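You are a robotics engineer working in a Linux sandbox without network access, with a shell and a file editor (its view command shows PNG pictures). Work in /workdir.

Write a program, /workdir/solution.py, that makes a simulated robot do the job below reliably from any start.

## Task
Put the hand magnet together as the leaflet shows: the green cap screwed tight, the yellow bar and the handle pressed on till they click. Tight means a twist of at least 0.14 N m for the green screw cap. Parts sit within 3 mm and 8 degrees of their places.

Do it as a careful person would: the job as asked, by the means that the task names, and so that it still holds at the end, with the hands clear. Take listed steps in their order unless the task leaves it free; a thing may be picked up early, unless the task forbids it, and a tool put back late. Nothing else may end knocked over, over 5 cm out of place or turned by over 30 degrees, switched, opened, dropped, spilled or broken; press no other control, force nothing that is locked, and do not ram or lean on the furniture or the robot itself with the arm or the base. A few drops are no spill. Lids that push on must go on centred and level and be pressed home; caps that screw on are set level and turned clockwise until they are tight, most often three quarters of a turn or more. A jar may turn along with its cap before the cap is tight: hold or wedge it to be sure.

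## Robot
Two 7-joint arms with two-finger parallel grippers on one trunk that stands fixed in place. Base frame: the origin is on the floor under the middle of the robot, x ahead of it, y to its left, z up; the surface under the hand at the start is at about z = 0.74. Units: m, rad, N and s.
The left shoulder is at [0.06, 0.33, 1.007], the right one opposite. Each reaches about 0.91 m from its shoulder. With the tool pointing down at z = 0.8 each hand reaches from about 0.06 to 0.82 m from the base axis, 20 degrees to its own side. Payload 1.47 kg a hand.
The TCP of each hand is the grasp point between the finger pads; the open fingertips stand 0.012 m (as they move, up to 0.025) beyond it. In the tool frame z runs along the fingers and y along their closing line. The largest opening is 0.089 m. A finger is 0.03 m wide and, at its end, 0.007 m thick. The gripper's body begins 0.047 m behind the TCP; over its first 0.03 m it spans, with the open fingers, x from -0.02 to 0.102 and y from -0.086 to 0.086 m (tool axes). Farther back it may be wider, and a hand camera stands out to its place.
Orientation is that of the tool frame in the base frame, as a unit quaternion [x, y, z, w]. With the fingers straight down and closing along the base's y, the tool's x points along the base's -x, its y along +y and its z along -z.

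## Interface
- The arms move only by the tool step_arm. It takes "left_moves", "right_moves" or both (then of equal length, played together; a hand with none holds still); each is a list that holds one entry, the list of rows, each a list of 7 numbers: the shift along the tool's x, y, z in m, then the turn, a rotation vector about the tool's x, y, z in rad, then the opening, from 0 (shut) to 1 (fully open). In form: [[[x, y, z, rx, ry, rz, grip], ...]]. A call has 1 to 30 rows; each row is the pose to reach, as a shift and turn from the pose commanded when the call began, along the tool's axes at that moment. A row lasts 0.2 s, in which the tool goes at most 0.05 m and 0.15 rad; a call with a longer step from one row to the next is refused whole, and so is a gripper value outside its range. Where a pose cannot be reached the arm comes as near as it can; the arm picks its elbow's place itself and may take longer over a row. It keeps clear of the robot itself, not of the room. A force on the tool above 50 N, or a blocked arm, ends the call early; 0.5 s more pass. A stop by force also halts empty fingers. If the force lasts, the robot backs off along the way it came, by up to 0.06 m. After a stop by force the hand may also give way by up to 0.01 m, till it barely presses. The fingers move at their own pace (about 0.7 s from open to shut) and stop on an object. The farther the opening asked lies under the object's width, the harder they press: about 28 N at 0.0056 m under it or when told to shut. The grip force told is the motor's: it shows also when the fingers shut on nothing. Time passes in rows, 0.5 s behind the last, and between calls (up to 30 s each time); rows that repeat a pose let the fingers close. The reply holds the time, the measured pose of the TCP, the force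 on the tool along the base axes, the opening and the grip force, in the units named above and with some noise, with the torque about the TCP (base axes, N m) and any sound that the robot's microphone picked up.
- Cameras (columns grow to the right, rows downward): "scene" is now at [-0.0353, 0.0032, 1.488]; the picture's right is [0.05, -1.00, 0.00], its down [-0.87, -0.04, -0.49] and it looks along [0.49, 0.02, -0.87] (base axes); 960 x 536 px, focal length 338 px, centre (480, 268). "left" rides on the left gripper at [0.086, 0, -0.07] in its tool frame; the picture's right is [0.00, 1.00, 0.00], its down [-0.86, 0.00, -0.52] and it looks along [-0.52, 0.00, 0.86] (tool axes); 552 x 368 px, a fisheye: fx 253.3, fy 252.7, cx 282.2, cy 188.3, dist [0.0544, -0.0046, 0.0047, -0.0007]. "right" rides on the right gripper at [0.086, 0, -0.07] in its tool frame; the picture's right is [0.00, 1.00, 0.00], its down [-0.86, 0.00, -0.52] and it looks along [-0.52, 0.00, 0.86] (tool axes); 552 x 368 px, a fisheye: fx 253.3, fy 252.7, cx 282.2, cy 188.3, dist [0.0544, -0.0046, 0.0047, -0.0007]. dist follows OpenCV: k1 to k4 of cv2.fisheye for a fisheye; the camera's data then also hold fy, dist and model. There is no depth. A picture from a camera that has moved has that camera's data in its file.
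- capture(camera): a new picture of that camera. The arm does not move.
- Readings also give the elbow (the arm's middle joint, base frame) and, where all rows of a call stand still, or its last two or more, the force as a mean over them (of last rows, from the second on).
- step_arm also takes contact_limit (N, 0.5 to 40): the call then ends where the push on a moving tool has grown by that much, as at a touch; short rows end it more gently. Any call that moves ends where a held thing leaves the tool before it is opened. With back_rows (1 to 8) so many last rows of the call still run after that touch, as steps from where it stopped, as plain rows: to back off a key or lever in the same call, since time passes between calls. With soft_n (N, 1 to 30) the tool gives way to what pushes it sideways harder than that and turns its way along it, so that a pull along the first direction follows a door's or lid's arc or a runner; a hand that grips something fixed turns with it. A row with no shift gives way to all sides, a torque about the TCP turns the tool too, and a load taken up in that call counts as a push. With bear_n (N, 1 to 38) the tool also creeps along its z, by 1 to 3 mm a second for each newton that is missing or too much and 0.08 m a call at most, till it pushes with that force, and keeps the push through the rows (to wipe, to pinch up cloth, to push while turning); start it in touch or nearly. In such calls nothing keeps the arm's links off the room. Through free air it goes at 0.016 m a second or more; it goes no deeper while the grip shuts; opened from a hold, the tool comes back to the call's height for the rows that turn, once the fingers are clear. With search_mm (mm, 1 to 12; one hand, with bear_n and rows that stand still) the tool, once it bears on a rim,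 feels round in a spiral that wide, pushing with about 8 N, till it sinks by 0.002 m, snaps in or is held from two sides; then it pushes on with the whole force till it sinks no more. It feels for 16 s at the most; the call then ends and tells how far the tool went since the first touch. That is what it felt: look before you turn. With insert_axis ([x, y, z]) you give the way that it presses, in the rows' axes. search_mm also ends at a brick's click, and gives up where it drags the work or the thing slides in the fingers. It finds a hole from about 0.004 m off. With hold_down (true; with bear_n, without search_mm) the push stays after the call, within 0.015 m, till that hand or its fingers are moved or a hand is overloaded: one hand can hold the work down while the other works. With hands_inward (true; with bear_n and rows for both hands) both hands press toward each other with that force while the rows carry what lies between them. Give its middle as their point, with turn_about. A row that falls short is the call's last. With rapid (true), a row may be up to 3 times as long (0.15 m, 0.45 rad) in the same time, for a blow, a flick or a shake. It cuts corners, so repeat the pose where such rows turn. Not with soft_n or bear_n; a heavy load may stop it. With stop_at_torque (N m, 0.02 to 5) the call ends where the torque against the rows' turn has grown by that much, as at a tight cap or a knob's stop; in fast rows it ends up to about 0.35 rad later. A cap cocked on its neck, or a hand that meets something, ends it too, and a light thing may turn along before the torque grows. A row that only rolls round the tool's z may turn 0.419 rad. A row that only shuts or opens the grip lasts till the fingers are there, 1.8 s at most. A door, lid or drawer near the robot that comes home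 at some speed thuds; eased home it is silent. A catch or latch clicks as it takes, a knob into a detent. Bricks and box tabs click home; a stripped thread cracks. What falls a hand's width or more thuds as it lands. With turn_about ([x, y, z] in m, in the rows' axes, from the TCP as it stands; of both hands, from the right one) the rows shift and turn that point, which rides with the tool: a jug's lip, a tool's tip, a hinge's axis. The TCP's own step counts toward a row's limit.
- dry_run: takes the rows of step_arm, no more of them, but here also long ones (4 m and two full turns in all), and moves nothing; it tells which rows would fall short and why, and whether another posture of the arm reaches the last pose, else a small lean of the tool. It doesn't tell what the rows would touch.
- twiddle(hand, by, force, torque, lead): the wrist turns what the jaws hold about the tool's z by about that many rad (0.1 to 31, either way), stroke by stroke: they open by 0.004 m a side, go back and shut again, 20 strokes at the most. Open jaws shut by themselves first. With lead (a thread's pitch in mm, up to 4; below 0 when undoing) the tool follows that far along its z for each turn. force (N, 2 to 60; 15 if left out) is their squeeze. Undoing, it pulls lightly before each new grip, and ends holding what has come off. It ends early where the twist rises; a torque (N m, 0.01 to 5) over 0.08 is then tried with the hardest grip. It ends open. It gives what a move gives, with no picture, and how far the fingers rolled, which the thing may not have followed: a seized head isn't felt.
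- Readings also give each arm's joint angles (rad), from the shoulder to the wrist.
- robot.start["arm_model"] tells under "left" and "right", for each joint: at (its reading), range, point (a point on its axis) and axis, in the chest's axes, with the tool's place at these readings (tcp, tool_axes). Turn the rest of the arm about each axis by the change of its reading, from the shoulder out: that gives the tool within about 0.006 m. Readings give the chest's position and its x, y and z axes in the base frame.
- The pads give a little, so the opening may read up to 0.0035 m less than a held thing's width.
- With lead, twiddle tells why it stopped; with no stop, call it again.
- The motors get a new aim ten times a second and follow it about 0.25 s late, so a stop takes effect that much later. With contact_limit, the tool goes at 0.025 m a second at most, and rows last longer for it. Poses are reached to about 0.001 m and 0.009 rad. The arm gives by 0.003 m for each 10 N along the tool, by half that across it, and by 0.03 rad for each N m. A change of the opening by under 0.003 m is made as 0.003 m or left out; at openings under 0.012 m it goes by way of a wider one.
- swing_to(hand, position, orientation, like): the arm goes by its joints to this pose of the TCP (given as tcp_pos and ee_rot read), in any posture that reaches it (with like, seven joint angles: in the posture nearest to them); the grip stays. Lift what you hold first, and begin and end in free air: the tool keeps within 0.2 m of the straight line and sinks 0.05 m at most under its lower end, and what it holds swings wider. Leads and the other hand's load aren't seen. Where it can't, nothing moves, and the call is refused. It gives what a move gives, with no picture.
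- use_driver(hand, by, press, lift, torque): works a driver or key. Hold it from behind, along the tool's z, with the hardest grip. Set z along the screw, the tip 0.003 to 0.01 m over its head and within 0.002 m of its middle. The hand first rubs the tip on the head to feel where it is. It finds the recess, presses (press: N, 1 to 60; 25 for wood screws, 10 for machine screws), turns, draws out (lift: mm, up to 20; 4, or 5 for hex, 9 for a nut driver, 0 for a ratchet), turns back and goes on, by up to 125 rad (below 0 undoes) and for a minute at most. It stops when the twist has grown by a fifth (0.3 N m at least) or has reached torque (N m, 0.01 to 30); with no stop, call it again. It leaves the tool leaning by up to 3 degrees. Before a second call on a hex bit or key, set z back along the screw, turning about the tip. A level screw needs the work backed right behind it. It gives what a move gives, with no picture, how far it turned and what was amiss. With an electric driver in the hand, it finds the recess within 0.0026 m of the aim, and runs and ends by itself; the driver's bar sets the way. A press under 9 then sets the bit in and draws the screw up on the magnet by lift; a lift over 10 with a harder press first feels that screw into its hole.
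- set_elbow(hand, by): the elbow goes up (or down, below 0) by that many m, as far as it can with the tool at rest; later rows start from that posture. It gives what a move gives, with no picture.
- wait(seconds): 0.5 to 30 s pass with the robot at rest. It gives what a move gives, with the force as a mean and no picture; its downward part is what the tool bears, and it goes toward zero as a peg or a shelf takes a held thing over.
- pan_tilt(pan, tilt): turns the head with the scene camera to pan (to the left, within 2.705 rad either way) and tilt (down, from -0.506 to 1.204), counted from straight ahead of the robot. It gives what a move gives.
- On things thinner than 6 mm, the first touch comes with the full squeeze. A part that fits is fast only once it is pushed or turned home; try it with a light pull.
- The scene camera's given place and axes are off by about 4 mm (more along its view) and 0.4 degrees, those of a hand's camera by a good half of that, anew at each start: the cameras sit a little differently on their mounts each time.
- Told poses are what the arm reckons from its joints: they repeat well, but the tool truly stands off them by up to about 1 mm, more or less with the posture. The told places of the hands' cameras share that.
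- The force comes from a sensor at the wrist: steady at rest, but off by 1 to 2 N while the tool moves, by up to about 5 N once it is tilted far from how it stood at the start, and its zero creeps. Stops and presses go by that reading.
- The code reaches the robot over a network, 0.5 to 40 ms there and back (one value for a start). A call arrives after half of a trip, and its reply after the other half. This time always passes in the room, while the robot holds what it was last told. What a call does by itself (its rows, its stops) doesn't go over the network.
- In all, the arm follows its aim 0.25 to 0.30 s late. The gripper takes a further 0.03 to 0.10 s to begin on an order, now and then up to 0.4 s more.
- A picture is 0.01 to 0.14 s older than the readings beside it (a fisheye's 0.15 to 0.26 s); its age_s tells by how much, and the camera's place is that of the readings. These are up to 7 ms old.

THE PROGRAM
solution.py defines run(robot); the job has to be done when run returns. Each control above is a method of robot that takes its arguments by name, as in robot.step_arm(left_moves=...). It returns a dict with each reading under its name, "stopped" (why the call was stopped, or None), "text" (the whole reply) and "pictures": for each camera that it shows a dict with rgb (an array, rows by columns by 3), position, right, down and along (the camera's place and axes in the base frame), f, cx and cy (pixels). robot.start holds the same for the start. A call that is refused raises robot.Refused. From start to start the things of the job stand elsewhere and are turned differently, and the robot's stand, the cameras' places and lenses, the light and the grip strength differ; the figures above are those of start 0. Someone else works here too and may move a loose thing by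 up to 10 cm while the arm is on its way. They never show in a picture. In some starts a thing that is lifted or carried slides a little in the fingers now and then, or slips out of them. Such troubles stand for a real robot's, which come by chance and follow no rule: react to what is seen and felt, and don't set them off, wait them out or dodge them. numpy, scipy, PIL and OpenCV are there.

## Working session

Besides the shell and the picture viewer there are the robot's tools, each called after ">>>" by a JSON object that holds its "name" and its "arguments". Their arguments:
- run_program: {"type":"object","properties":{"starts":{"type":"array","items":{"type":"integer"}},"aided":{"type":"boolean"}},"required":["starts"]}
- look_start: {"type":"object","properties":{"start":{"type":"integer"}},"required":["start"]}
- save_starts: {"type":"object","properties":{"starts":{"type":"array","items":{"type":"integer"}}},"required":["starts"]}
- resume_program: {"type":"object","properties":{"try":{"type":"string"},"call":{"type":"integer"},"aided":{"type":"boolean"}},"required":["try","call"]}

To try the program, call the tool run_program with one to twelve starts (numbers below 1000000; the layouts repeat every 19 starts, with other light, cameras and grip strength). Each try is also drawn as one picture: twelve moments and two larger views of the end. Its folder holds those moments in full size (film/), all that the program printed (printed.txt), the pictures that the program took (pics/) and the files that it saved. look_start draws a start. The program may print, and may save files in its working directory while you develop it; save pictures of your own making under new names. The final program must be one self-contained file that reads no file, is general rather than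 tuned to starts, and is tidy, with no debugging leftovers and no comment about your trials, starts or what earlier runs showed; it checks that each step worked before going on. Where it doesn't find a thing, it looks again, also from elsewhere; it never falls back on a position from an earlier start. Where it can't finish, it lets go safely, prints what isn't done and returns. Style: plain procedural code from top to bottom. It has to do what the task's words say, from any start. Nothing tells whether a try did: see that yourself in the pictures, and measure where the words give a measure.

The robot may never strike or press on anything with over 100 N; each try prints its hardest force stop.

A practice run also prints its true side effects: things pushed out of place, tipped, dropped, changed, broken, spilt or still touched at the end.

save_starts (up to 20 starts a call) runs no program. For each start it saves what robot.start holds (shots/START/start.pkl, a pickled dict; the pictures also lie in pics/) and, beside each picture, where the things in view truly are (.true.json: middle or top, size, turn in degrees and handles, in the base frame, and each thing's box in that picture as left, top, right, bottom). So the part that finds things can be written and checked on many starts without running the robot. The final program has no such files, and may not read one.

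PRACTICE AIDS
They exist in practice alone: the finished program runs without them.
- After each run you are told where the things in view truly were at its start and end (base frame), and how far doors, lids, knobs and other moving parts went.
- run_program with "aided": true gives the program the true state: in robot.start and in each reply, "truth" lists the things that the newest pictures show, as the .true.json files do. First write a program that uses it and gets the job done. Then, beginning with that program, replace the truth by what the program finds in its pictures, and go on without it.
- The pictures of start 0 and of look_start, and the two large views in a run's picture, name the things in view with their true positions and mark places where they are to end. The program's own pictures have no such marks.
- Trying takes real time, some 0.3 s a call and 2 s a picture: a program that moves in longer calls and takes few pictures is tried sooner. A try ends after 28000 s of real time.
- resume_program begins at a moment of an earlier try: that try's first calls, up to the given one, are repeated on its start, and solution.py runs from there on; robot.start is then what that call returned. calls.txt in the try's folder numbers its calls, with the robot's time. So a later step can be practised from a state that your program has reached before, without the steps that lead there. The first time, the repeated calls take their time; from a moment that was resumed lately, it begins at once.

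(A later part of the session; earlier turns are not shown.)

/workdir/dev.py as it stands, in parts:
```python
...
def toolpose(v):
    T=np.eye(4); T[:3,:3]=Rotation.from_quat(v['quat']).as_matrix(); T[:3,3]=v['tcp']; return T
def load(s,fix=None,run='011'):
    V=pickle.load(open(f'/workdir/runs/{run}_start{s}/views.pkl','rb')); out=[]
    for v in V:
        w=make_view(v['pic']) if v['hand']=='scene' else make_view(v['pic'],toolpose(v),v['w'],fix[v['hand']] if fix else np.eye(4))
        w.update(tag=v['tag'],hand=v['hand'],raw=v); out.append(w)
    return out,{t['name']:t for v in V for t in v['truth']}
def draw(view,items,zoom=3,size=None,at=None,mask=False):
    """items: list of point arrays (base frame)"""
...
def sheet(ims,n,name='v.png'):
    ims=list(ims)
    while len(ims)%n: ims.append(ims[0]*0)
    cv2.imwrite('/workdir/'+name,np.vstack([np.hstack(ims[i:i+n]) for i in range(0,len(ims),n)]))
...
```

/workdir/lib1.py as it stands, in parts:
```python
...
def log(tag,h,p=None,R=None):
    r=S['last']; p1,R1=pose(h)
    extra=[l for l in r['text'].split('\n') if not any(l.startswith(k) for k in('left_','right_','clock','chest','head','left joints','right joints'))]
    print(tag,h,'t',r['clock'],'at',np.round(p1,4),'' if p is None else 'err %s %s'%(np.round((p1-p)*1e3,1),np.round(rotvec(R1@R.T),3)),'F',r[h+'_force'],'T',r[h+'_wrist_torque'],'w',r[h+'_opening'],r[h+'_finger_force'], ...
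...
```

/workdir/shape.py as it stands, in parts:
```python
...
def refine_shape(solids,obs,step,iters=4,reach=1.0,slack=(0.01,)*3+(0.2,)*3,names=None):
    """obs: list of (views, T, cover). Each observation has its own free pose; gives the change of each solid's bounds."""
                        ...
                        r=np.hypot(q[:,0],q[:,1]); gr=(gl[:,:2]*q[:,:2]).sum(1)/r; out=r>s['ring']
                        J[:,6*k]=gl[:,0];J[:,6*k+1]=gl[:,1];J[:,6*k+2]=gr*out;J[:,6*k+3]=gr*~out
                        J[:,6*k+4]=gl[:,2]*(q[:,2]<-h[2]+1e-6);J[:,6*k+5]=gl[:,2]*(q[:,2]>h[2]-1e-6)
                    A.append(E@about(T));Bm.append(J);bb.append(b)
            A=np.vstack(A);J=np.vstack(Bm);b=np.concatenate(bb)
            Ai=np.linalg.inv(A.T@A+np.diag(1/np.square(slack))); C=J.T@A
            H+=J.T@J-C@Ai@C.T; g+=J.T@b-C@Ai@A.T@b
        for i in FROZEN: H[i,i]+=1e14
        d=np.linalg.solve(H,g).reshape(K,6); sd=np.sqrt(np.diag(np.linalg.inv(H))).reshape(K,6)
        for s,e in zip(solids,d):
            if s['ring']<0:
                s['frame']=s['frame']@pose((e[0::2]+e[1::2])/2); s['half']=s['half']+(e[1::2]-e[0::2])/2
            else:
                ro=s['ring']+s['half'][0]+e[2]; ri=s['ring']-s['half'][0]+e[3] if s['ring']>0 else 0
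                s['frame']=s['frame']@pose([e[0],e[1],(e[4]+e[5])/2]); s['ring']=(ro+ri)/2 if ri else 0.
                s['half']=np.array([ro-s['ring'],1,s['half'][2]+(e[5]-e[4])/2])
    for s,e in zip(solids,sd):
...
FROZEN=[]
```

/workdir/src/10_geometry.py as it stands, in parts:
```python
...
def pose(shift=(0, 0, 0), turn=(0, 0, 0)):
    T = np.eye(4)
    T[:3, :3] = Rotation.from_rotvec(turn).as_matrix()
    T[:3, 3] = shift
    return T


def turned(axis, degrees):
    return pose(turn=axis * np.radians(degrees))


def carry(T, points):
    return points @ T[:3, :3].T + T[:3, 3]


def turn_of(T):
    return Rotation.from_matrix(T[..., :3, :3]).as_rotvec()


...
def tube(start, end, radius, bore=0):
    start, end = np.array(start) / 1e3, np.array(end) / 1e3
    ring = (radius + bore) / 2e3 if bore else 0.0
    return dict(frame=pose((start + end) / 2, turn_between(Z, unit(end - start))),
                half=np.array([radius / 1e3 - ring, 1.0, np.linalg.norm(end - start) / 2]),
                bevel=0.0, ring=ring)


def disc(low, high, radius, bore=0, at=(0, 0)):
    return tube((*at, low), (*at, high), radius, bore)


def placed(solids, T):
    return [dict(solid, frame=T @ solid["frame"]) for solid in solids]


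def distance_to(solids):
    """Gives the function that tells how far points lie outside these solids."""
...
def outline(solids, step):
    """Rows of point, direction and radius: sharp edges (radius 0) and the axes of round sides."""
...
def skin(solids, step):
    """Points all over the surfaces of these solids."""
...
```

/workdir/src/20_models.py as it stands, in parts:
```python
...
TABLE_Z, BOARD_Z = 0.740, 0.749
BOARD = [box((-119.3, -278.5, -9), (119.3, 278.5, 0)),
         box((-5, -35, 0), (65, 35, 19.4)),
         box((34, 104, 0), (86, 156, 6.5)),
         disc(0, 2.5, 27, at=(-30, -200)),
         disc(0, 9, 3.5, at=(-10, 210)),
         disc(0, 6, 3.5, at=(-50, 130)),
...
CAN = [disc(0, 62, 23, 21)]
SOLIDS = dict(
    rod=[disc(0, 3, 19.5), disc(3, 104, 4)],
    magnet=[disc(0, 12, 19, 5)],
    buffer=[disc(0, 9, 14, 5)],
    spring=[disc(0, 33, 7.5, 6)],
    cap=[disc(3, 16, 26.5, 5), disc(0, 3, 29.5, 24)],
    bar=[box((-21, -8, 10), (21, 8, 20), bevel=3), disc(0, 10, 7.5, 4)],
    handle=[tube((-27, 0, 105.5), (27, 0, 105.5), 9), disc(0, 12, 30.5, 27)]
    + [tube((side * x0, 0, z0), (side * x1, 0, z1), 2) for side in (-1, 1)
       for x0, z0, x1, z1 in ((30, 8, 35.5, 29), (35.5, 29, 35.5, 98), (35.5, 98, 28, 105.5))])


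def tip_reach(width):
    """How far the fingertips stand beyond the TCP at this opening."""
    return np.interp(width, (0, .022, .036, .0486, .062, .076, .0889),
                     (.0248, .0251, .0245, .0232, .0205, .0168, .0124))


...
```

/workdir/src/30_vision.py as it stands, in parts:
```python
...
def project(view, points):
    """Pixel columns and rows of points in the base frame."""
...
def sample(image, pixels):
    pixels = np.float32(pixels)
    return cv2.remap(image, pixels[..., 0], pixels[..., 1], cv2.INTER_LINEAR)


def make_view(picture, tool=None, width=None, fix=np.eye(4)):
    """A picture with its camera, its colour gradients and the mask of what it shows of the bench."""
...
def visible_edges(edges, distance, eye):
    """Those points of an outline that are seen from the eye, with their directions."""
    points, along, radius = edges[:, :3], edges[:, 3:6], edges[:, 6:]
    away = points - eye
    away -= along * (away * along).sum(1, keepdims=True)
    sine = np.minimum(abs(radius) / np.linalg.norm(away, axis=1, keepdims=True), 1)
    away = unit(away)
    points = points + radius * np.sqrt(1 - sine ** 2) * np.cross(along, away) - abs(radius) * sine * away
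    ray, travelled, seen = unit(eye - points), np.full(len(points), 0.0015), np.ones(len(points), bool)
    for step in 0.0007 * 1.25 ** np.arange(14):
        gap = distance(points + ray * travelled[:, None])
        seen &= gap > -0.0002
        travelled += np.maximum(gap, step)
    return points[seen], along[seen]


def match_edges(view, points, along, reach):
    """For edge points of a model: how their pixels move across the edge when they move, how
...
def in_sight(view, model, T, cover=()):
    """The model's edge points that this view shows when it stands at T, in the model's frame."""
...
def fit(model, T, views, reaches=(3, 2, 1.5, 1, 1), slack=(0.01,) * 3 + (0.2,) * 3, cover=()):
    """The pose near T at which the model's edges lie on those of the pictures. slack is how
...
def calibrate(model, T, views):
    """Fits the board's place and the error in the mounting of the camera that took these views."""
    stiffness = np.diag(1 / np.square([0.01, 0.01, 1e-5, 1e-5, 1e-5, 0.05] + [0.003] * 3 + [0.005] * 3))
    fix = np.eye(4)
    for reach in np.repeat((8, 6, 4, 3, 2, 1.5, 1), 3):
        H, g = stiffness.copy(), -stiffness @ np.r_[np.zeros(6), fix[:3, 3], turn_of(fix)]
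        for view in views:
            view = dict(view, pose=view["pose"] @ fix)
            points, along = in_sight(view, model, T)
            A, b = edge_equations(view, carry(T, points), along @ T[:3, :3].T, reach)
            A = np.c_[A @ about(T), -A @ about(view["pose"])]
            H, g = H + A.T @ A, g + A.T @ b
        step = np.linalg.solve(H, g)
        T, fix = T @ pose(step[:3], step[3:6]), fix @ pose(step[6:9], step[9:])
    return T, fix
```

View /workdir/v.png

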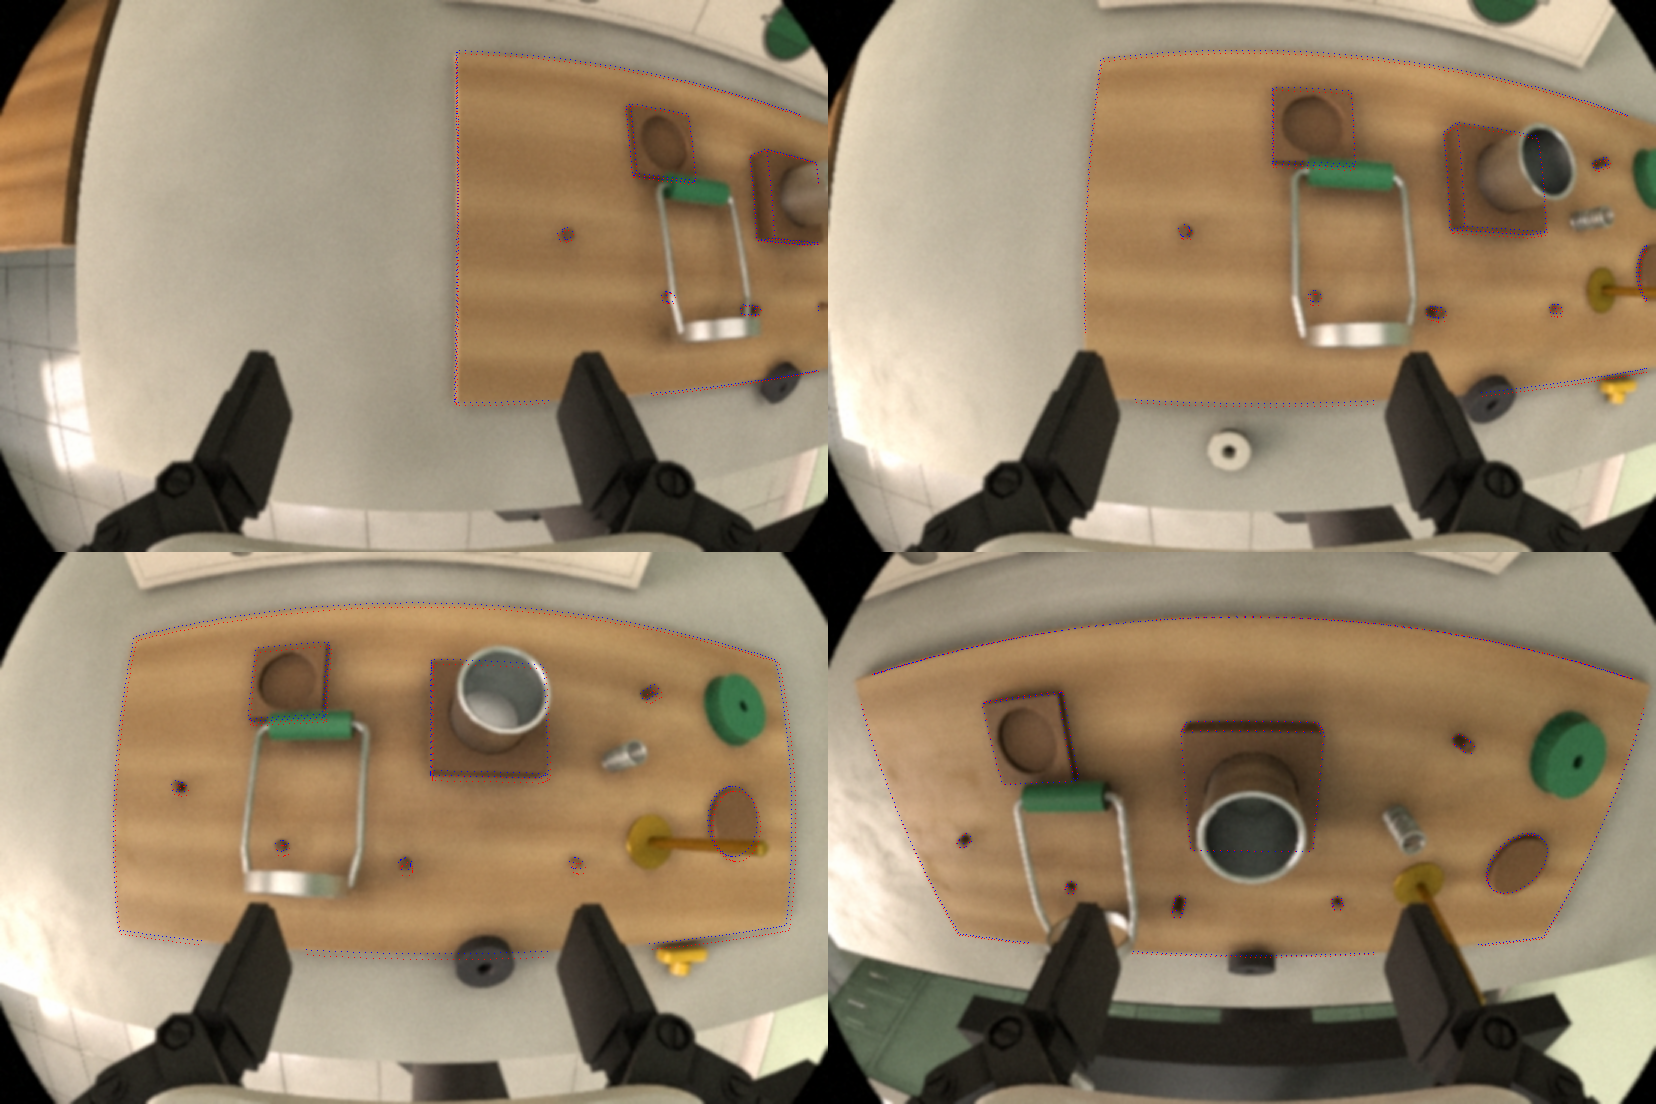

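```bash
cd /workdir
python3 - <<'E'
s=open('/workdir/src/20_models.py').read()
s+='''def make_model(solids, step, colour=None, tinted=1, rests=()):
    """A thing's solids with its outline and skin. The first `tinted` solids have its colour;
    rests lists how it may lie, as (lean in degrees, count of headings, their span)."""
    model = dict(solids=solids, edges=outline(solids, step), skin=skin(solids, 2 * step), colour=colour)
    if colour:
        points = skin(solids[:tinted], 0.002)
        middle = points.mean(0)
        cloud = np.random.default_rng(0).uniform(points.min(0) - 0.012, points.max(0) + 0.012, (20000, 3))
        gap = distance_to(solids[:tinted])(cloud)
        model.update(middle=middle, core=cloud[gap < 0][:40], halo=cloud[abs(gap - 0.01) < 0.002][:30], rests=[])
        for lean, count, span in rests:
            for heading in np.arange(count) * span / count:
                T = turned(Z, heading) @ turned(X, lean) @ pose(-middle)
                model["rests"].append(pose(-Z * carry(T, model["skin"])[:, 2].min()) @ T)
    return model


RING_RESTS = ((0, 1, 360), (30, 6, 360), (90, 6, 180))
MODELS = dict(
    board=make_model(BOARD, 0.004),
    can=make_model(CAN, 0.002),
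    cap=make_model(SOLIDS["cap"], 0.003, "green", 2, ((0, 1, 360), (25, 6, 360), (180, 1, 360))),
    handle=make_model(SOLIDS["handle"], 0.003, "green", 1, ((0, 12, 180), (100, 36, 360))),
    rod=make_model(SOLIDS["rod"], 0.0025, "yellow", 2, ((0, 1, 360), (99, 36, 360))),
    bar=make_model(SOLIDS["bar"], 0.0015, "yellow", 2, ((0, 12, 180), (90, 24, 360), (180, 12, 180))),
    magnet=make_model(SOLIDS["magnet"], 0.002, "dark", 1, RING_RESTS),
    buffer=make_model(SOLIDS["buffer"], 0.002, "light", 1, RING_RESTS),
    spring=make_model(SOLIDS["spring"], 0.0015, "grey", 1, ((0, 1, 360), (90, 12, 180))))


'''
open('/workdir/src/20_models.py','w').write(s)
s=open('/workdir/src/30_vision.py').read()
s=s.replace("[0.01, 0.01, 1e-5, 1e-5, 1e-5, 0.05]","[0.01, 0.01, 1e-5, 0.005, 0.005, 0.05]").replace("np.repeat((8, 6, 4, 3, 2, 1.5, 1), 3)","np.repeat((10, 7, 5, 3, 2, 1.5, 1), 3)")
s+='''def edge_score(model, T, views, cover=()):
    """The share of the model's visible outline that the pictures bear out."""
    matches = [np.zeros(10)]
    for view in views:
        points, along = in_sight(view, model, T, cover)
        if len(points):
            matches.append(match_edges(view, carry(T, points), along @ T[:3, :3].T, 1)[2])
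    return np.concatenate(matches).mean()


def ramp(x, start, end):
    return np.clip((x - start) / (end - start), 0, 1)


def add_colours(view, board):
    """Maps of how much each pixel has each part's colour, judged against the board's wood."""
    pixels = project(view, carry(board, skin([box((-110, -270, 0), (110, 270, 0))], 0.01)))[None]
    shown = sample(view["free"], pixels) > 0.5
    wood = np.median(sample(view["rgb"], pixels)[shown], 0) if shown.sum() > 50 else (158, 130, 92)
    red, light, blue = np.moveaxis(np.log((view["rgb"] + 4) / (np.float32(wood) + 4)), -1, 0)
    around = np.float32(cv2.medianBlur(np.uint8(view["rgb"]), 61))
    change = np.log((view["rgb"] + 4) / (around + 4))
    green = ramp(red - light, -0.35, -0.55)
    grey = ramp(blue - light, 0.08, 0.2) * (1 - green)
    odd = ramp(np.linalg.norm(change, axis=2), 0.08, 0.25)
    view["colours"] = dict(green=green, yellow=ramp(blue - light, -0.2, -0.45),
                           dark=grey * ramp(light, -0.15, -0.4), grey=grey * odd,
                           light=grey * odd * ramp(light, -0.2, 0.15))


def uncovered(view, solids):
    """The mask of what a view shows beside these solids."""
    mask = view["free"].copy()
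    for solid in solids:
        points = skin([solid], 0.01)
        if ((points - view["pose"][:3, 3]) @ view["pose"][:3, 2]).min() > 0:
            cv2.fillConvexPoly(mask, cv2.convexHull(np.int32(project(view, points).round())), 0)
    return cv2.erode(mask, np.ones((3, 3)))


def colour_share(layers, points):
    """The mean of a colour map over the views that show each point."""
    total = sum(sample(layer, project(view, points)) for view, layer in layers)
    return total[..., 0] / (total[..., 1] + 0.2)


def search(model, views, spots, cover):
    """Looks for a part near the spots (points on the bench); gives the best pose and its score."""
    layers = []
    for view in views:
        mask = uncovered(view, cover)
        layers.append((view, np.dstack([view["colours"][model["colour"]] * mask, mask])))
    guesses, promising = [], {}
    for rest in model["rests"]:
        core, halo = carry(rest, model["core"]), carry(rest, model["halo"])
        height = round(core[:, 2].mean(), 2)
        if height not in promising:
            share = colour_share(layers, spots[:, None] + height * Z + 0.004 * np.r_[np.eye(3), -np.eye(3)])
            promising[height] = spots[np.argsort(-share.mean(1) - share.max(1))[:500]]
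        near = promising[height]
        score = (colour_share(layers, near[:, None] + core).mean(1)
                 - 0.5 * colour_share(layers, near[:, None] + halo).mean(1))
        for _ in range(3):
            best = score.argmax()
            guesses.append((score[best], pose(near[best]) @ rest))
            score[np.linalg.norm(near - near[best], axis=1) < 0.025] = -1
    tried, results = [], [(0.0, np.eye(4))]
    for share, T in sorted(guesses, key=lambda guess: -guess[0]):
        middle = carry(T, model["middle"])
        alike = [U for U in tried if np.linalg.norm(carry(U, model["middle"]) - middle) < 0.025]
        if share < 0.1 or len(tried) > 20 or len(alike) > 5 or any(U[:3, 2] @ T[:3, 2] > 0.98 for U in alike):
            continue
        tried.append(T)
        close = sorted(views, key=lambda view: np.linalg.norm(view["pose"][:3, 3] - middle))[:5]
        T = fit(model, T, close, (4, 3, 2, 1.5, 1), cover=cover)
        tint = colour_share(layers, carry(T, model["core"])[None]).mean()
        results.append((edge_score(model, T, close, cover) * ramp(tint, 0.05, 0.4), T))
    search.results = results
    return max(results, key=lambda result: result[0])


'''
open('/workdir/src/30_vision.py','w').write(s)
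E
cat >> dev.py <<'E'
NAMES=dict(cap='green screw cap',handle='bow handle',rod='brass pull rod',bar='yellow release bar',magnet='ring magnet',buffer='buffer ring',spring='return spring',can='magnet can',board='magnet work board')
MID=dict(cap=.008,handle=.0572,rod=.052,bar=.010,magnet=.006,buffer=.0045,spring=.0165,can=.031)
def err(n,P,T):
    t=T[NAMES[n]]; e=(carry(P,MID[n]*Z)-t['centre'])*1e3; tilt=np.degrees(np.arccos(P[2,2]))
    return e,tilt-t['tilt']
def register(v,B):
    B1=fit(MODELS['board'],B,[v],reaches=(4,3,2,1.5,1),slack=(.002,)*3+(.008,)*3)
    v['pose']=B@np.linalg.inv(B1)@v['pose']; add_colours(v,B)
E
cat > t7.py <<'E'
from dev import *
FIX=pickle.load(open('fix.pkl','rb')); OUT={}
for s in eval(sys.argv[1]):
    V,T=load(s,FIX[s]); V=[v for v in V[1:] if v['tag']!='fingers']
    B=pose([*T['magnet work board']['centre'][:2],BOARD_Z])
    for v in V: register(v,B)
    can=fit(MODELS['can'],B@pose([.03,0,.002]),V,cover=placed(BOARD[1:2],B)); 
    cover=placed(BOARD[1:2],B)+placed(CAN,can); OUT[s]=dict(board=B,can=can)
    spots=carry(B,np.stack(np.meshgrid(np.arange(-.26,.13,.004),np.arange(-.46,.46,.004),[-.004]),-1).reshape(-1,3))
    o='%d can %s %.1f'%(s,*err('can',can,T))
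    for n in ('cap','handle','rod','bar','magnet','buffer','spring'):
        t=time.time(); sc,P=search(MODELS[n],V,spots,cover); e,dt=err(n,P,T); OUT[s][n]=P
        rival=max(r[0] for r in search.results if np.linalg.norm(r[1][:3,3]-P[:3,3])>.04 or r[0]==0)
        o+='\n   %-6s %.2f rival %.2f e %s tilt %.1f  %.1fs'%(n,sc,rival,e.round(1),dt,time.time()-t) if np.linalg.norm(e)>2 or abs(dt)>3 or rival>sc-.2 or len(sys.argv)>2 else ' %s %.2f/%.2f'%(n[:3],sc,rival)
        cover=cover+placed(SOLIDS[n],P)
    print(o,flush=True)
pickle.dump(OUT,open('poses.pkl','wb'))
E
python3 t7.py "[0,1]" v
```

```text
0 can [-0.15 -0.01 -1.07] 0.1
   cap    0.77 rival 0.17 e [-0.4  0.2 -0.9] tilt 0.3  1.3s
   handle 0.57 rival 0.23 e [ 0.1 -0.5 -1. ] tilt 0.2  3.0s
   rod    0.72 rival 0.18 e [-0.1  0.5 -1.1] tilt 0.3  2.2s
   bar    0.56 rival 0.10 e [-0.5 -0.3  1.4] tilt -0.1  2.1s
   magnet 0.81 rival 0.36 e [ 0.  -0.4 -0.8] tilt 1.0  1.2s
   buffer 0.77 rival 0.20 e [-0.1 -0.3 -0.6] tilt 3.0  1.2s
   spring 0.75 rival 0.60 e [-234.7  220.4  -14.5] tilt 90.7  1.2s
1 can [-0.05 -0.05 -0.87] 0.1
   cap    0.69 rival 0.17 e [-0.6  0.1 -1.6] tilt -0.8  1.3s
   handle 0.57 rival 0.16 e [ 1.  -0.5 -1.1] tilt -0.5  3.0s
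   rod    0.70 rival 0.21 e [-1.8 -0.5  1.6] tilt -3.7  1.9s
   bar    0.55 rival 0.17 e [-9.   3.7  2.5] tilt 12.0  2.0s
   magnet 0.84 rival 0.00 e [-0.1 -0.2 -1.2] tilt 1.3  1.1s
   buffer 0.78 rival 0.31 e [-0.1 -0.2 -0.2] tilt 1.4  1.1s
   spring 0.31 rival 0.28 e [-208.2  -15.4   -6.8] tilt 86.9  1.1s
```

```bash
cd /workdir && python3 - <<'E'
s=open('src/20_models.py').read()
a=s.index('BOARD = ['); b=s.index('CAN = ')
s=s[:a]+'''BOARD = [box((-119.3, -278.5, -9), (119.3, 278.5, 0.7)),
         box((-5, -35, 0.7), (65, 35, 20)),
         box((34, 104, 0.7), (86, 156, 7)),
         disc(0, 3, 27, at=(-30, -200)),
         disc(0, 10, 3.5, at=(-10, 210)),
         disc(0, 7, 3.5, at=(-50, 130)),
         disc(0, 16, 3.5, at=(-60, 50)),
         disc(0, 8, 3.5, at=(-60, -60)),
         disc(0, 14, 3.5, at=(60, -120))]
'''+s[b:]
open('src/20_models.py','w').write(s)
E
cat > t2.py <<'E'
from dev import *
FIX={}
for s in range(10):
    V,T=load(s); FIX[s]={}
    B=pose([*T['magnet work board']['centre'][:2],BOARD_Z])
    for h in('left','right'):
        B1,fix=calibrate(MODELS['board'],B,[v for v in V if v['hand']==h and v['tag']=='can'])
        FIX[s][h]=fix; FIX[s][h+'B']=B1
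        print(s,h[0],'B %s %s t %s r %s'%((B1-B)[:2,3]*1e3,np.degrees(turn_of(B1)),fix[:3,3]*1e3,np.degrees(turn_of(fix))),end='\n' if h=='right' else ' | ')
pickle.dump(FIX,open('fix.pkl','wb'))
E
python3 t2.py; python3 t7.py "range(10)" > /tmp/o.txt; cat /tmp/o.txt | grep -v spring | cut -c1-170
cat > t8.py <<'E'
from dev import *
FIX=pickle.load(open('fix.pkl','rb')); P=pickle.load(open('poses.pkl','rb'))[0]
V=pickle.load(open('runs/003_start0/views.pkl','rb'))
print([(v[0][:8],v[1][0]) for v in V])
ims=[]
for name,h,pic,tcp,quat in V:
    n=[k for k in NAMES if NAMES[k]==name or name in NAMES[k]][0]
    if n not in('bar','spring'): continue
    v=make_view(pic,toolpose(dict(tcp=tcp,quat=quat)),.0889,FIX[0][h]); register(v,P['board'])
    T=P[n] if n!='spring' else pose([.397,.21,.749])
    T=fit(MODELS[n],T,[v]); ims.append(draw(v,[carry(T,in_sight(v,MODELS[n],T)[0])],zoom=4,size=100))
sheet(ims[:8],4)
E
python3 t8.py
```

```text
0 l B [-0.65  0.27] [-0.01 -0.12 -0.01] t [ 0.93  0.22 -0.05] r [-0.12  0.15  0.04] | 0 r B [-0.56  0.78] [ 0.   -0.12  0.13] t [ 2.92  1.48 -0.36] r [-0.21 -0.01  0.02]
1 l B [-0.24  0.29] [-0.14 -0.07 -0.04] t [0.72 0.8  2.93] r [-0.33 -0.14 -0.13] | 1 r B [ 0.61 -0.52] [-0.17 -0.06  0.25] t [-1.72  0.74  1.3 ] r [-0.14  0.1   0.03]
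2 l B [0.63 1.2 ] [ 0.04 -0.19 -0.04] t [0.96 0.6  5.08] r [-0.28  0.08  0.02] | 2 r B [0.57 0.43] [ 0.07 -0.24  0.22] t [-0.05  0.98 -0.09] r [-0.34 -0.03 -0.07]
3 l B [-1.54  0.55] [ 0.03  0.08 -0.16] t [ 1.46  0.55 -1.26] r [-0.17 -0.22 -0.16] | 3 r B [-0.07  0.23] [0.   0.01 0.01] t [ 1.68  1.41 -2.91] r [0.09 0.15 0.07]
4 l B [1.45 0.95] [-0.04 -0.56 -0.35] t [ 0.27 -4.38  5.37] r [-0.08 -0.08 -0.06] | 4 r B [0.24 0.35] [ 0.01 -0.1   0.08] t [ 0.82 -0.07 -0.1 ] r [-0.08 -0.47 -0.31]
5 l B [-0.39  1.4 ] [-0.04  0.04 -0.21] t [-0.6   0.62 -1.02] r [-0.09  0.    0.01] | 5 r B [-0.42  0.45] [ 0.01 -0.    0.07] t [ 0.85  0.99 -3.95] r [-0.19  0.03 -0.02]
6 l B [-0.33  0.28] [-0.05 -0.22 -0.15] t [ 0.49 -1.73 -0.34] r [ 0.01 -0.08 -0.05] | 6 r B [0.02 0.54] [-0.03 -0.1  -0.36] t [ 0.7  -1.45  0.1 ] r [-0.31 -0.17 -0.14]
7 l B [ 1.45 -0.25] [-0.26 -0.25  0.09] t [ 0.26 -2.39  1.39] r [-0.02  0.11  0.07] | 7 r B [ 0.58 -0.78] [-0.17 -0.14 -0.04] t [ 2.47  1.39 -7.49] r [-0.03  0.02 -0.02]
8 l B [-0.33 -0.55] [-0.01 -0.18  0.01] t [ 0.72 -1.06  4.82] r [-0.17  0.16  0.1 ] | 8 r B [-0.66  0.84] [ 0.09 -0.18  0.39] t [ 1.48 -2.15 -2.16] r [-0.19  0.16  0.11]
9 l B [-1.78 -0.92] [0.03 0.08 0.06] t [ 3.1  -0.6  -4.88] r [-0.19  0.09 -0.01] | 9 r B [-0.09  0.31] [-0.03 -0.1  -0.06] t [-0.6   2.89 -0.41] r [-0.15  0.04  0.02]
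0 can [-0.09 -0.01 -0.44] 0.0 cap 0.77/0.19 han 0.57/0.23 rod 0.73/0.17
   bar    0.56 rival 0.10 e [-0.4 -0.3  2. ] tilt -0.1  2.2s mag 0.81/0.31
   buffer 0.77 rival 0.19 e [-0.1 -0.3  0. ] tilt 3.0  1.2s
1 can [-0.08 -0.04 -0.26] 0.1 cap 0.69/0.17
   handle 0.54 rival 0.16 e [ 1.5 -0.9 -1.5] tilt -0.0  3.0s
   rod    0.70 rival 0.25 e [-1.7 -0.2  2.3] tilt -3.5  2.0s
   bar    0.55 rival 0.14 e [-8.9  3.9  3.1] tilt 12.4  2.1s mag 0.84/0.00 buf 0.77/0.31
2 can [-0.12  0.06 -0.53] 0.2 cap 0.77/0.09 han 0.56/0.12 rod 0.78/0.16 bar 0.60/0.14 mag 0.86/0.28 buf 0.75/0.42
3 can [-0.2   0.33 -1.01] 0.1 cap 0.79/0.28
   handle 0.31 rival 0.12 e [-0.8  9.3  1.1] tilt -6.8  2.8s rod 0.74/0.23
   bar    0.56 rival 0.14 e [ 1.6 -0.4  3.6] tilt -11.3  2.1s
   magnet 0.43 rival 0.43 e [-1.5  7.  -5.3] tilt 1.0  1.1s
   buffer 0.78 rival 0.24 e [-0.3  0.7  0.5] tilt 4.1  1.1s
4 can [-0.3   0.27 -0.78] 0.3 cap 0.71/0.12 han 0.53/0.15 rod 0.68/0.22
   bar    0.56 rival 0.44 e [ -2.4 -13.3 -22.2] tilt -19.3  2.1s mag 0.75/0.00
   buffer 0.53 rival 0.52 e [ -54.1 -503.1   17.7] tilt 37.5  0.9s spr 0.60/0.38
5 can [-0.08  0.16 -0.51] 0.2 cap 0.70/0.16 han 0.59/0.22 rod 0.72/0.17 bar 0.67/0.09 mag 0.87/0.41 buf 0.75/0.44
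6 can [-0.02  0.05 -0.49] 0.0 cap 0.81/0.32
   handle 0.40 rival 0.18 e [-1.1  4.3 -0.8] tilt -5.1  2.7s rod 0.78/0.22 bar 0.64/0.10 mag 0.84/0.22
   buffer 0.83 rival 0.37 e [-0.4  0.2  0.3] tilt 3.9  1.1s spr 0.64/0.30
7 can [-0.31  0.12 -0.87] 0.1 cap 0.72/0.11 han 0.56/0.18 rod 0.65/0.22
   bar    0.56 rival 0.02 e [ 1.3 -0.4  2.4] tilt 2.6  2.0s
   magnet 0.77 rival 0.55 e [-0.1  0.2  0.1] tilt 3.4  1.2s buf 0.78/0.20
8 can [-0.16  0.01 -0.62] 0.1 cap 0.78/0.21
   handle 0.34 rival 0.14 e [ 0.4  1.6 -4.7] tilt -4.2  2.8s rod 0.74/0.14
   bar    0.58 rival 0.00 e [0.1 0.4 0.7] tilt -4.7  2.4s
   magnet 0.85 rival 0.67 e [ 0.1 -0.1 -0.3] tilt 1.0  1.1s
   buffer 0.74 rival 0.17 e [-1.9 -0.1 -5.8] tilt -1.0  1.0s spr 0.63/0.23
9 can [-0.17  0.24 -0.82] 0.0 cap 0.71/0.19
   handle 0.24 rival 0.23 e [ 5.8 10.1  1.4] tilt -7.3  2.5s rod 0.72/0.17
   bar    0.61 rival 0.07 e [-2.2 -0.4 -0.6] tilt 6.6  2.3s mag 0.75/0.00
   buffer 0.54 rival 0.18 e [-0.   0.5  2.5] tilt 23.9  1.1s
[('ring mag', 'l'), ('buffer r', 'l'), ('buffer r', 'l'), ('return s', 'l'), ('return s', 'l'), ('magnet c', 'l'), ('magnet c', 'l'), ('yellow r', 'r'), ('yellow r', 'r'), ('yellow r', 'r'), ('green sc', 'r'), ('green sc', 'r'), ('green sc', 'r'), ('bow hand', 'r'), ('bow hand', 'r'), ('bow hand', 'r'), ('brass pu', 'r'), ('brass pu', 'r'), ('brass pu', 'r')]
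```

View /workdir/v.png

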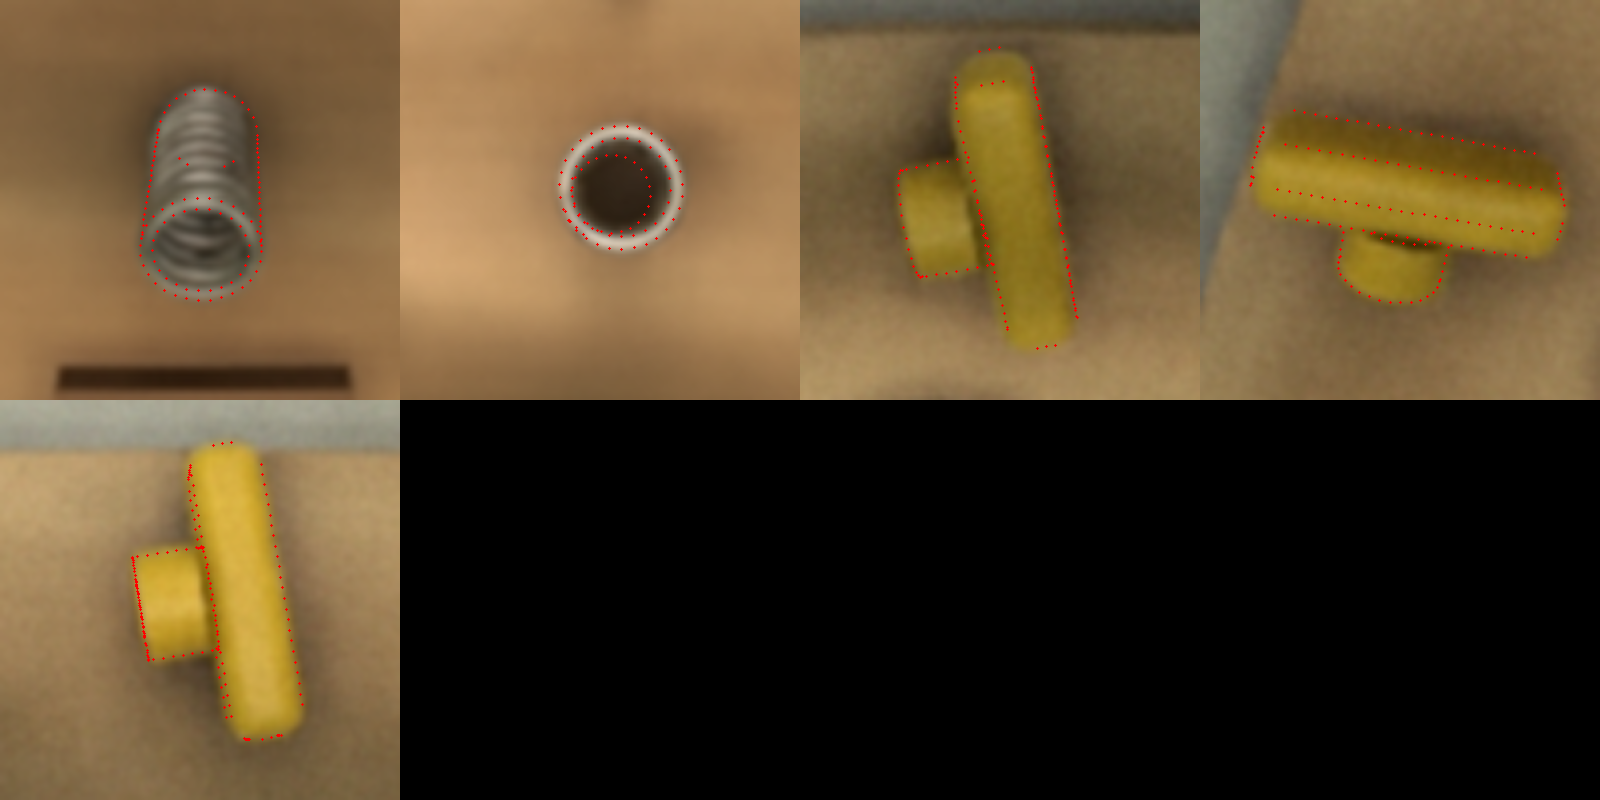

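```bash
cd /workdir && python3 - <<'E'
s=open('src/30_vision.py').read()
s=s.replace("np.full(len(points), 0.0015), np.ones(len(points), bool)\n    for step in 0.0007 * 1.25 ** np.arange(14):","np.zeros(len(points)), np.ones(len(points), bool)\n    for step in 0.0007 * 1.25 ** np.arange(15):")
open('src/30_vision.py','w').write(s)
E
cat > t9.py <<'E'
import shape
from shape import *
FIX=pickle.load(open('fix.pkl','rb')); PP=pickle.load(open('poses.pkl','rb'))
obs={}
for s in range(10):
    V,T=load(s,FIX[s]); V=[v for v in V[1:] if v['tag']!='fingers']; P=PP[s]
    if s==0:
        V+=[make_view(pic,toolpose(dict(tcp=tcp,quat=quat)),.0889,FIX[0][h]) for name,h,pic,tcp,quat in pickle.load(open('runs/003_start0/views.pkl','rb'))]
    for v in V: register(v,P['board'])
    for n in MID:
        e,dt=err(n,P[n],T)
        if np.linalg.norm(e)<2.5 and abs(dt)<4:
            close=[v for v in V if np.linalg.norm(v['pose'][:3,3]-P[n][:3,3])<.27]
            if len(close)>1: obs.setdefault(n,[]).append([close,P[n],placed(BOARD[1:2],P['board'])+(placed(CAN,P['can']) if n!='can' else [])])
pickle.dump(obs,open('/tmp/obs.pkl','wb'))
for n,o in obs.items():
    S=MODELS[n]['solids']; K=len(S); print(n,len(o))
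    shape.FROZEN[:]=[6*k+j for k in range(K) for j in (0,1) if S[k]['ring']>=0 and n!='handle']
    if n=='handle': shape.FROZEN[:]=[6,7]+[6*k+j for k in range(2,K) for j in (4,5)]
    refine_shape(S,o,0.0015,iters=6,reach=1.0)
    print('   z err',np.array([err(n,x[1],{NAMES[n]:dict(centre=[0,0,0],tilt=0)})[0][2] for x in o]).round(1))
E
python3 t9.py | cut -c1-140
```

```text
cap 10
tube [0.   0.   2.72] [ 0.    0.   16.24] r 26.24 bore 4.52 sd [0.   0.   0.02 0.03 1.69 1.69]
tube [-0.   -0.    1.61] [-0.   -0.    1.61] r 29.64 bore 25.65 sd [0.   0.   0.01 0.04 1.69 1.69]
   z err [756.7 755.1 756.4 756.8 756.4 756.2 756.3 756.8 756.9 755.2]
handle 6
tube [-25.51  -0.   105.3 ] [ 26.32  -0.   105.3 ] r 8.67 bore 0.00 sd [0.1  0.09 0.02 4.   0.06 0.06]
tube [-0.   -0.    0.63] [-0.   -0.   11.15] r 30.31 bore 27.53 sd [0.   0.   0.03 0.04 0.1  0.1 ]
tube [-29.47   0.9    8.14] [-34.97   0.9   29.14] r 1.27 bore 0.00 sd [0.05 0.12 0.03 4.   0.   0.  ]
tube [-34.26   0.9   29.  ] [-34.26   0.9   98.  ] r 1.38 bore 0.00 sd [0.04 0.1  0.02 4.   0.   0.  ]
tube [-35.53   1.71  98.03] [-28.03   1.71 105.53] r 1.52 bore 0.00 sd [0.09 0.16 0.05 4.   0.   0.  ]
tube [30.5   1.52  7.87] [36.    1.52 28.87] r 1.33 bore 0.00 sd [0.05 0.13 0.03 4.   0.   0.  ]
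tube [35.78  1.03 29.  ] [35.78  1.03 98.  ] r 1.36 bore 0.00 sd [0.04 0.11 0.02 4.   0.   0.  ]
tube [36.4   1.09 98.9 ] [ 28.9    1.09 106.4 ] r 1.42 bore 0.00 sd [0.09 0.17 0.05 4.   0.   0.  ]
   z err [764.5 768.7 768.6 770.5 771.5 768.8]
rod 7
tube [-0.    0.   -0.32] [-0.    0.    3.59] r 18.92 bore 0.00 sd [0.   0.   0.01 4.   1.77 1.77]
tube [ 0.  -0.   3.9] [  0.    -0.   102.97] r 3.75 bore 0.00 sd [0.   0.   0.01 4.   1.77 1.77]
   z err [800.8 801.  800.6 800.8 800.9 801.1 801.6]
bar 4Traceback (most recent call last):
  File "/workdir/t9.py", line 20, in <module>
    refine_shape(S,o,0.0015,iters=6,reach=1.0)
    ~~~~~~~~~~~~^^^^^^^^^^^^^^^^^^^^^^^^^^^^^^
  File "/workdir/shape.py", line 27, in refine_shape
    A=np.vstack(A);J=np.vstack(Bm);b=np.concatenate(bb)
    return _nx.concatenate(arrs, 0, dtype=dtype, casting=casting)
           ~~~~~~~~~~~~~~~^^^^^^^^^^^^^^^^^^^^^^^^^^^^^^^^^^^^^^^
ValueError: need at least one array to concatenate
```

```bash
cd /workdir && cat > t8.py <<'E'
from dev import *
obs=pickle.load(open('/tmp/obs.pkl','rb')); ims=[]
for n,idx,size in (('cap',0,140),('rod',0,200),('handle',0,250),('magnet',0,100),('buffer',0,80)):
    V,T,cover=obs[n][idx]; m=MODELS[n]; T=fit(m,T,V,cover=cover)
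    c=carry(T,MID[n]*Z); V=sorted(V,key=lambda v:np.linalg.norm(v['pose'][:3,3]-c)+(1-sample(v['free'],project(v,c[None,None]))[0,0]))
    for v in V[:3 if n in('cap','rod','handle') else 2 if n=='buffer' else 1]:
        im=draw(v,[carry(T,in_sight(v,m,T)[0])],zoom=400/size,size=size,at=c); ims.append(cv2.resize(im,(400,400)))
sheet(ims,4)
E
python3 t8.py
```

```text
(no output)
```

View /workdir/v.png

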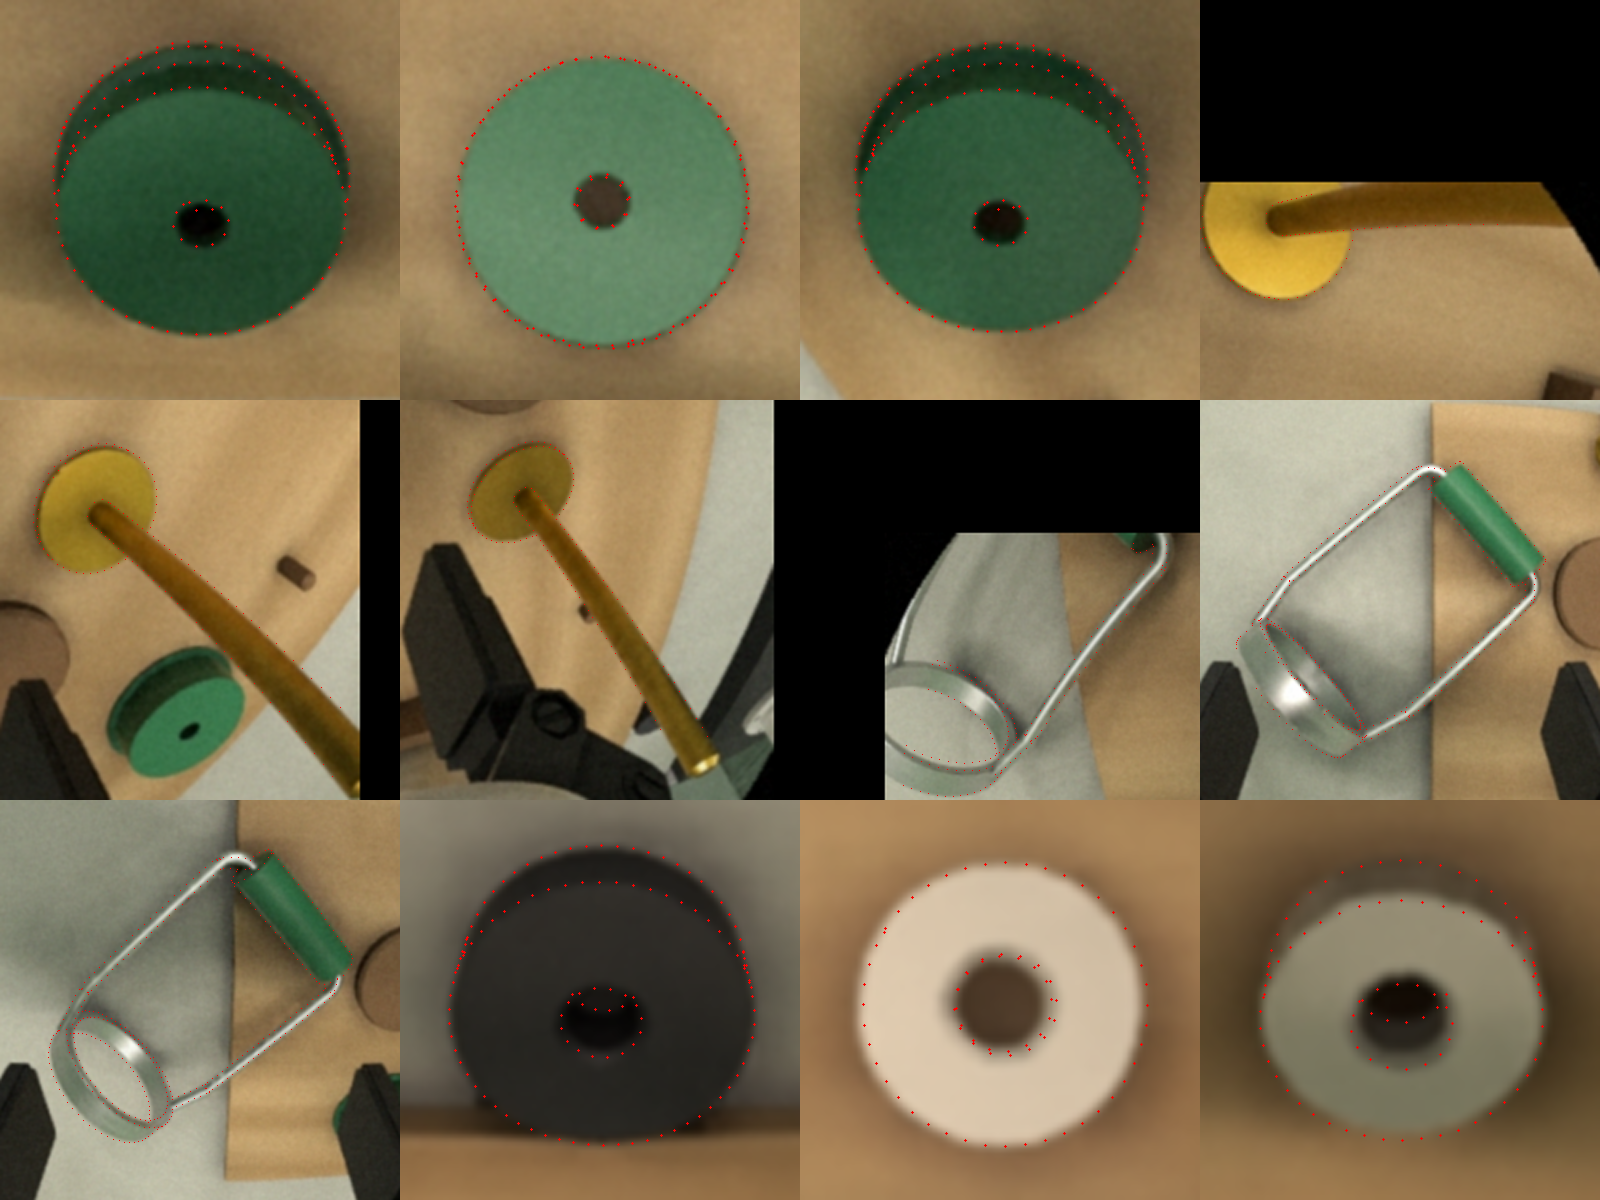

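```bash
cd /workdir && python3 - <<'E'
s=open('src/20_models.py').read()
a=s.index('SOLIDS = dict('); b=s.index('def tip_reach')
s=s[:a]+'''SOLIDS = dict(
    rod=[disc(0, 3.5, 19), disc(3.5, 103, 3.8)],
    magnet=[disc(0, 12, 19, 5)],
    buffer=[disc(0, 9, 14, 5)],
    spring=[disc(0, 33, 7.5, 6)],
    cap=[disc(1.6, 16, 26.3, 4.6), disc(0, 1.6, 29.5, 24)],
    bar=[box((-21, -8, 10), (21, 8, 20), bevel=3.5), disc(0, 10, 7.5, 4)],
    handle=[tube((-26, 0, 105.3), (26, 0, 105.3), 8.7), disc(0.6, 11.2, 30.3, 27.5)]
    + [tube((side * x0, 0, z0), (side * x1, 0, z1), 1.7) for side in (-1, 1)
       for x0, z0, x1, z1 in ((30, 8, 35.2, 29), (35.2, 29, 35.2, 99), (35.2, 99, 29, 105.3))])


'''+s[b:]
open('src/20_models.py','w').write(s)
s=open('shape.py').read()
s=s.replace("d=np.linalg.solve(H,g).reshape(K,6);","d=np.clip(np.linalg.solve(H+np.eye(6*K)*2e6,g),-4e-4,4e-4).reshape(K,6);")
open('shape.py','w').write(s)
E
cat > t9.py <<'E'
import shape
from shape import *
obs=pickle.load(open('/tmp/obs.pkl','rb'))
for n,o in obs.items():
    S=MODELS[n]['solids']; K=len(S); print(n,len(o))
    shape.FROZEN[:]=[6*k+j for k in range(K) for j in (0,1) if S[k]['ring']>=0 and n!='handle']
    if n=='handle': shape.FROZEN[:]=[6,7,10,0,1]+[6*k+j for k in range(2,K) for j in (4,5)]
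    if n=='cap': shape.FROZEN+=[4,10]
    if n=='rod': shape.FROZEN+=[4,10]
    if n in('magnet','buffer','spring','can'): shape.FROZEN+=[4]
    if n=='bar': shape.FROZEN+=[5,11]
    refine_shape(S,o,0.0015,iters=6,reach=1.0)
    print('   z',np.array([x[1][2,3]*1e3 for x in o]).round(1),'tilt',np.array([np.degrees(np.arccos(x[1][2,2])) for x in o]).round(1))
E
python3 t9.py | sed 's/ sd .*//' | cut -c1-170
```

```text
cap 10
tube [0.  0.  1.6] [ 0.    0.   14.77] r 26.27 bore 4.53
tube [-0. -0.  0.] [-0.   -0.    0.11] r 29.64 bore 25.31
   z [750.1 748.7 749.8 750.2 749.8 749.9 749.8 750.2 750.4 748.6] tilt [ 1.1 15.4  0.7  1.1  3.4 16.2  0.4  2.   0.3  2.7]
handle 6
tube [-25.52  -0.   105.3 ] [ 26.33  -0.   105.3 ] r 8.67 bore 0.00
tube [-0.   0.   0.6] [-0.    0.   11.15] r 30.30 bore 27.57
tube [-29.66   0.86   8.08] [-34.86   0.86  29.08] r 1.26 bore 0.00
tube [-34.3    0.93  29.  ] [-34.3    0.93  99.  ] r 1.37 bore 0.00
tube [-35.02   1.7   98.82] [-28.82   1.7  105.12] r 1.41 bore 0.00
tube [30.63  0.97  7.84] [35.83  0.97 28.84] r 1.36 bore 0.00
tube [35.67  0.31 29.  ] [35.67  0.31 99.  ] r 1.33 bore 0.00
tube [35.78  0.53 99.57] [ 29.58   0.53 105.87] r 1.39 bore 0.00
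   z [771.6 781.1 781.3 781.9 780.  781.1] tilt [ 97.3 102.6 102.6 101.3  99.5 102.3]
rod 7
tube [ 0.  0. -0.] [0.   0.   3.64] r 18.92 bore 0.00
tube [-0.  -0.   3.5] [ -0.  -0. 103.] r 3.74 bore 0.00
   z [748.8 749.  748.6 748.8 748.8 749.1 749.5] tilt [0.  0.2 0.3 0.3 0.2 0.4 0.1]
bar 4Traceback (most recent call last):
  File "/workdir/t9.py", line 12, in <module>
    refine_shape(S,o,0.0015,iters=6,reach=1.0)
    ~~~~~~~~~~~~^^^^^^^^^^^^^^^^^^^^^^^^^^^^^^
  File "/workdir/shape.py", line 27, in refine_shape
    A=np.vstack(A);J=np.vstack(Bm);b=np.concatenate(bb)
    return _nx.concatenate(arrs, 0, dtype=dtype, casting=casting)
           ~~~~~~~~~~~~~~~^^^^^^^^^^^^^^^^^^^^^^^^^^^^^^^^^^^^^^^
ValueError: need at least one array to concatenate
```

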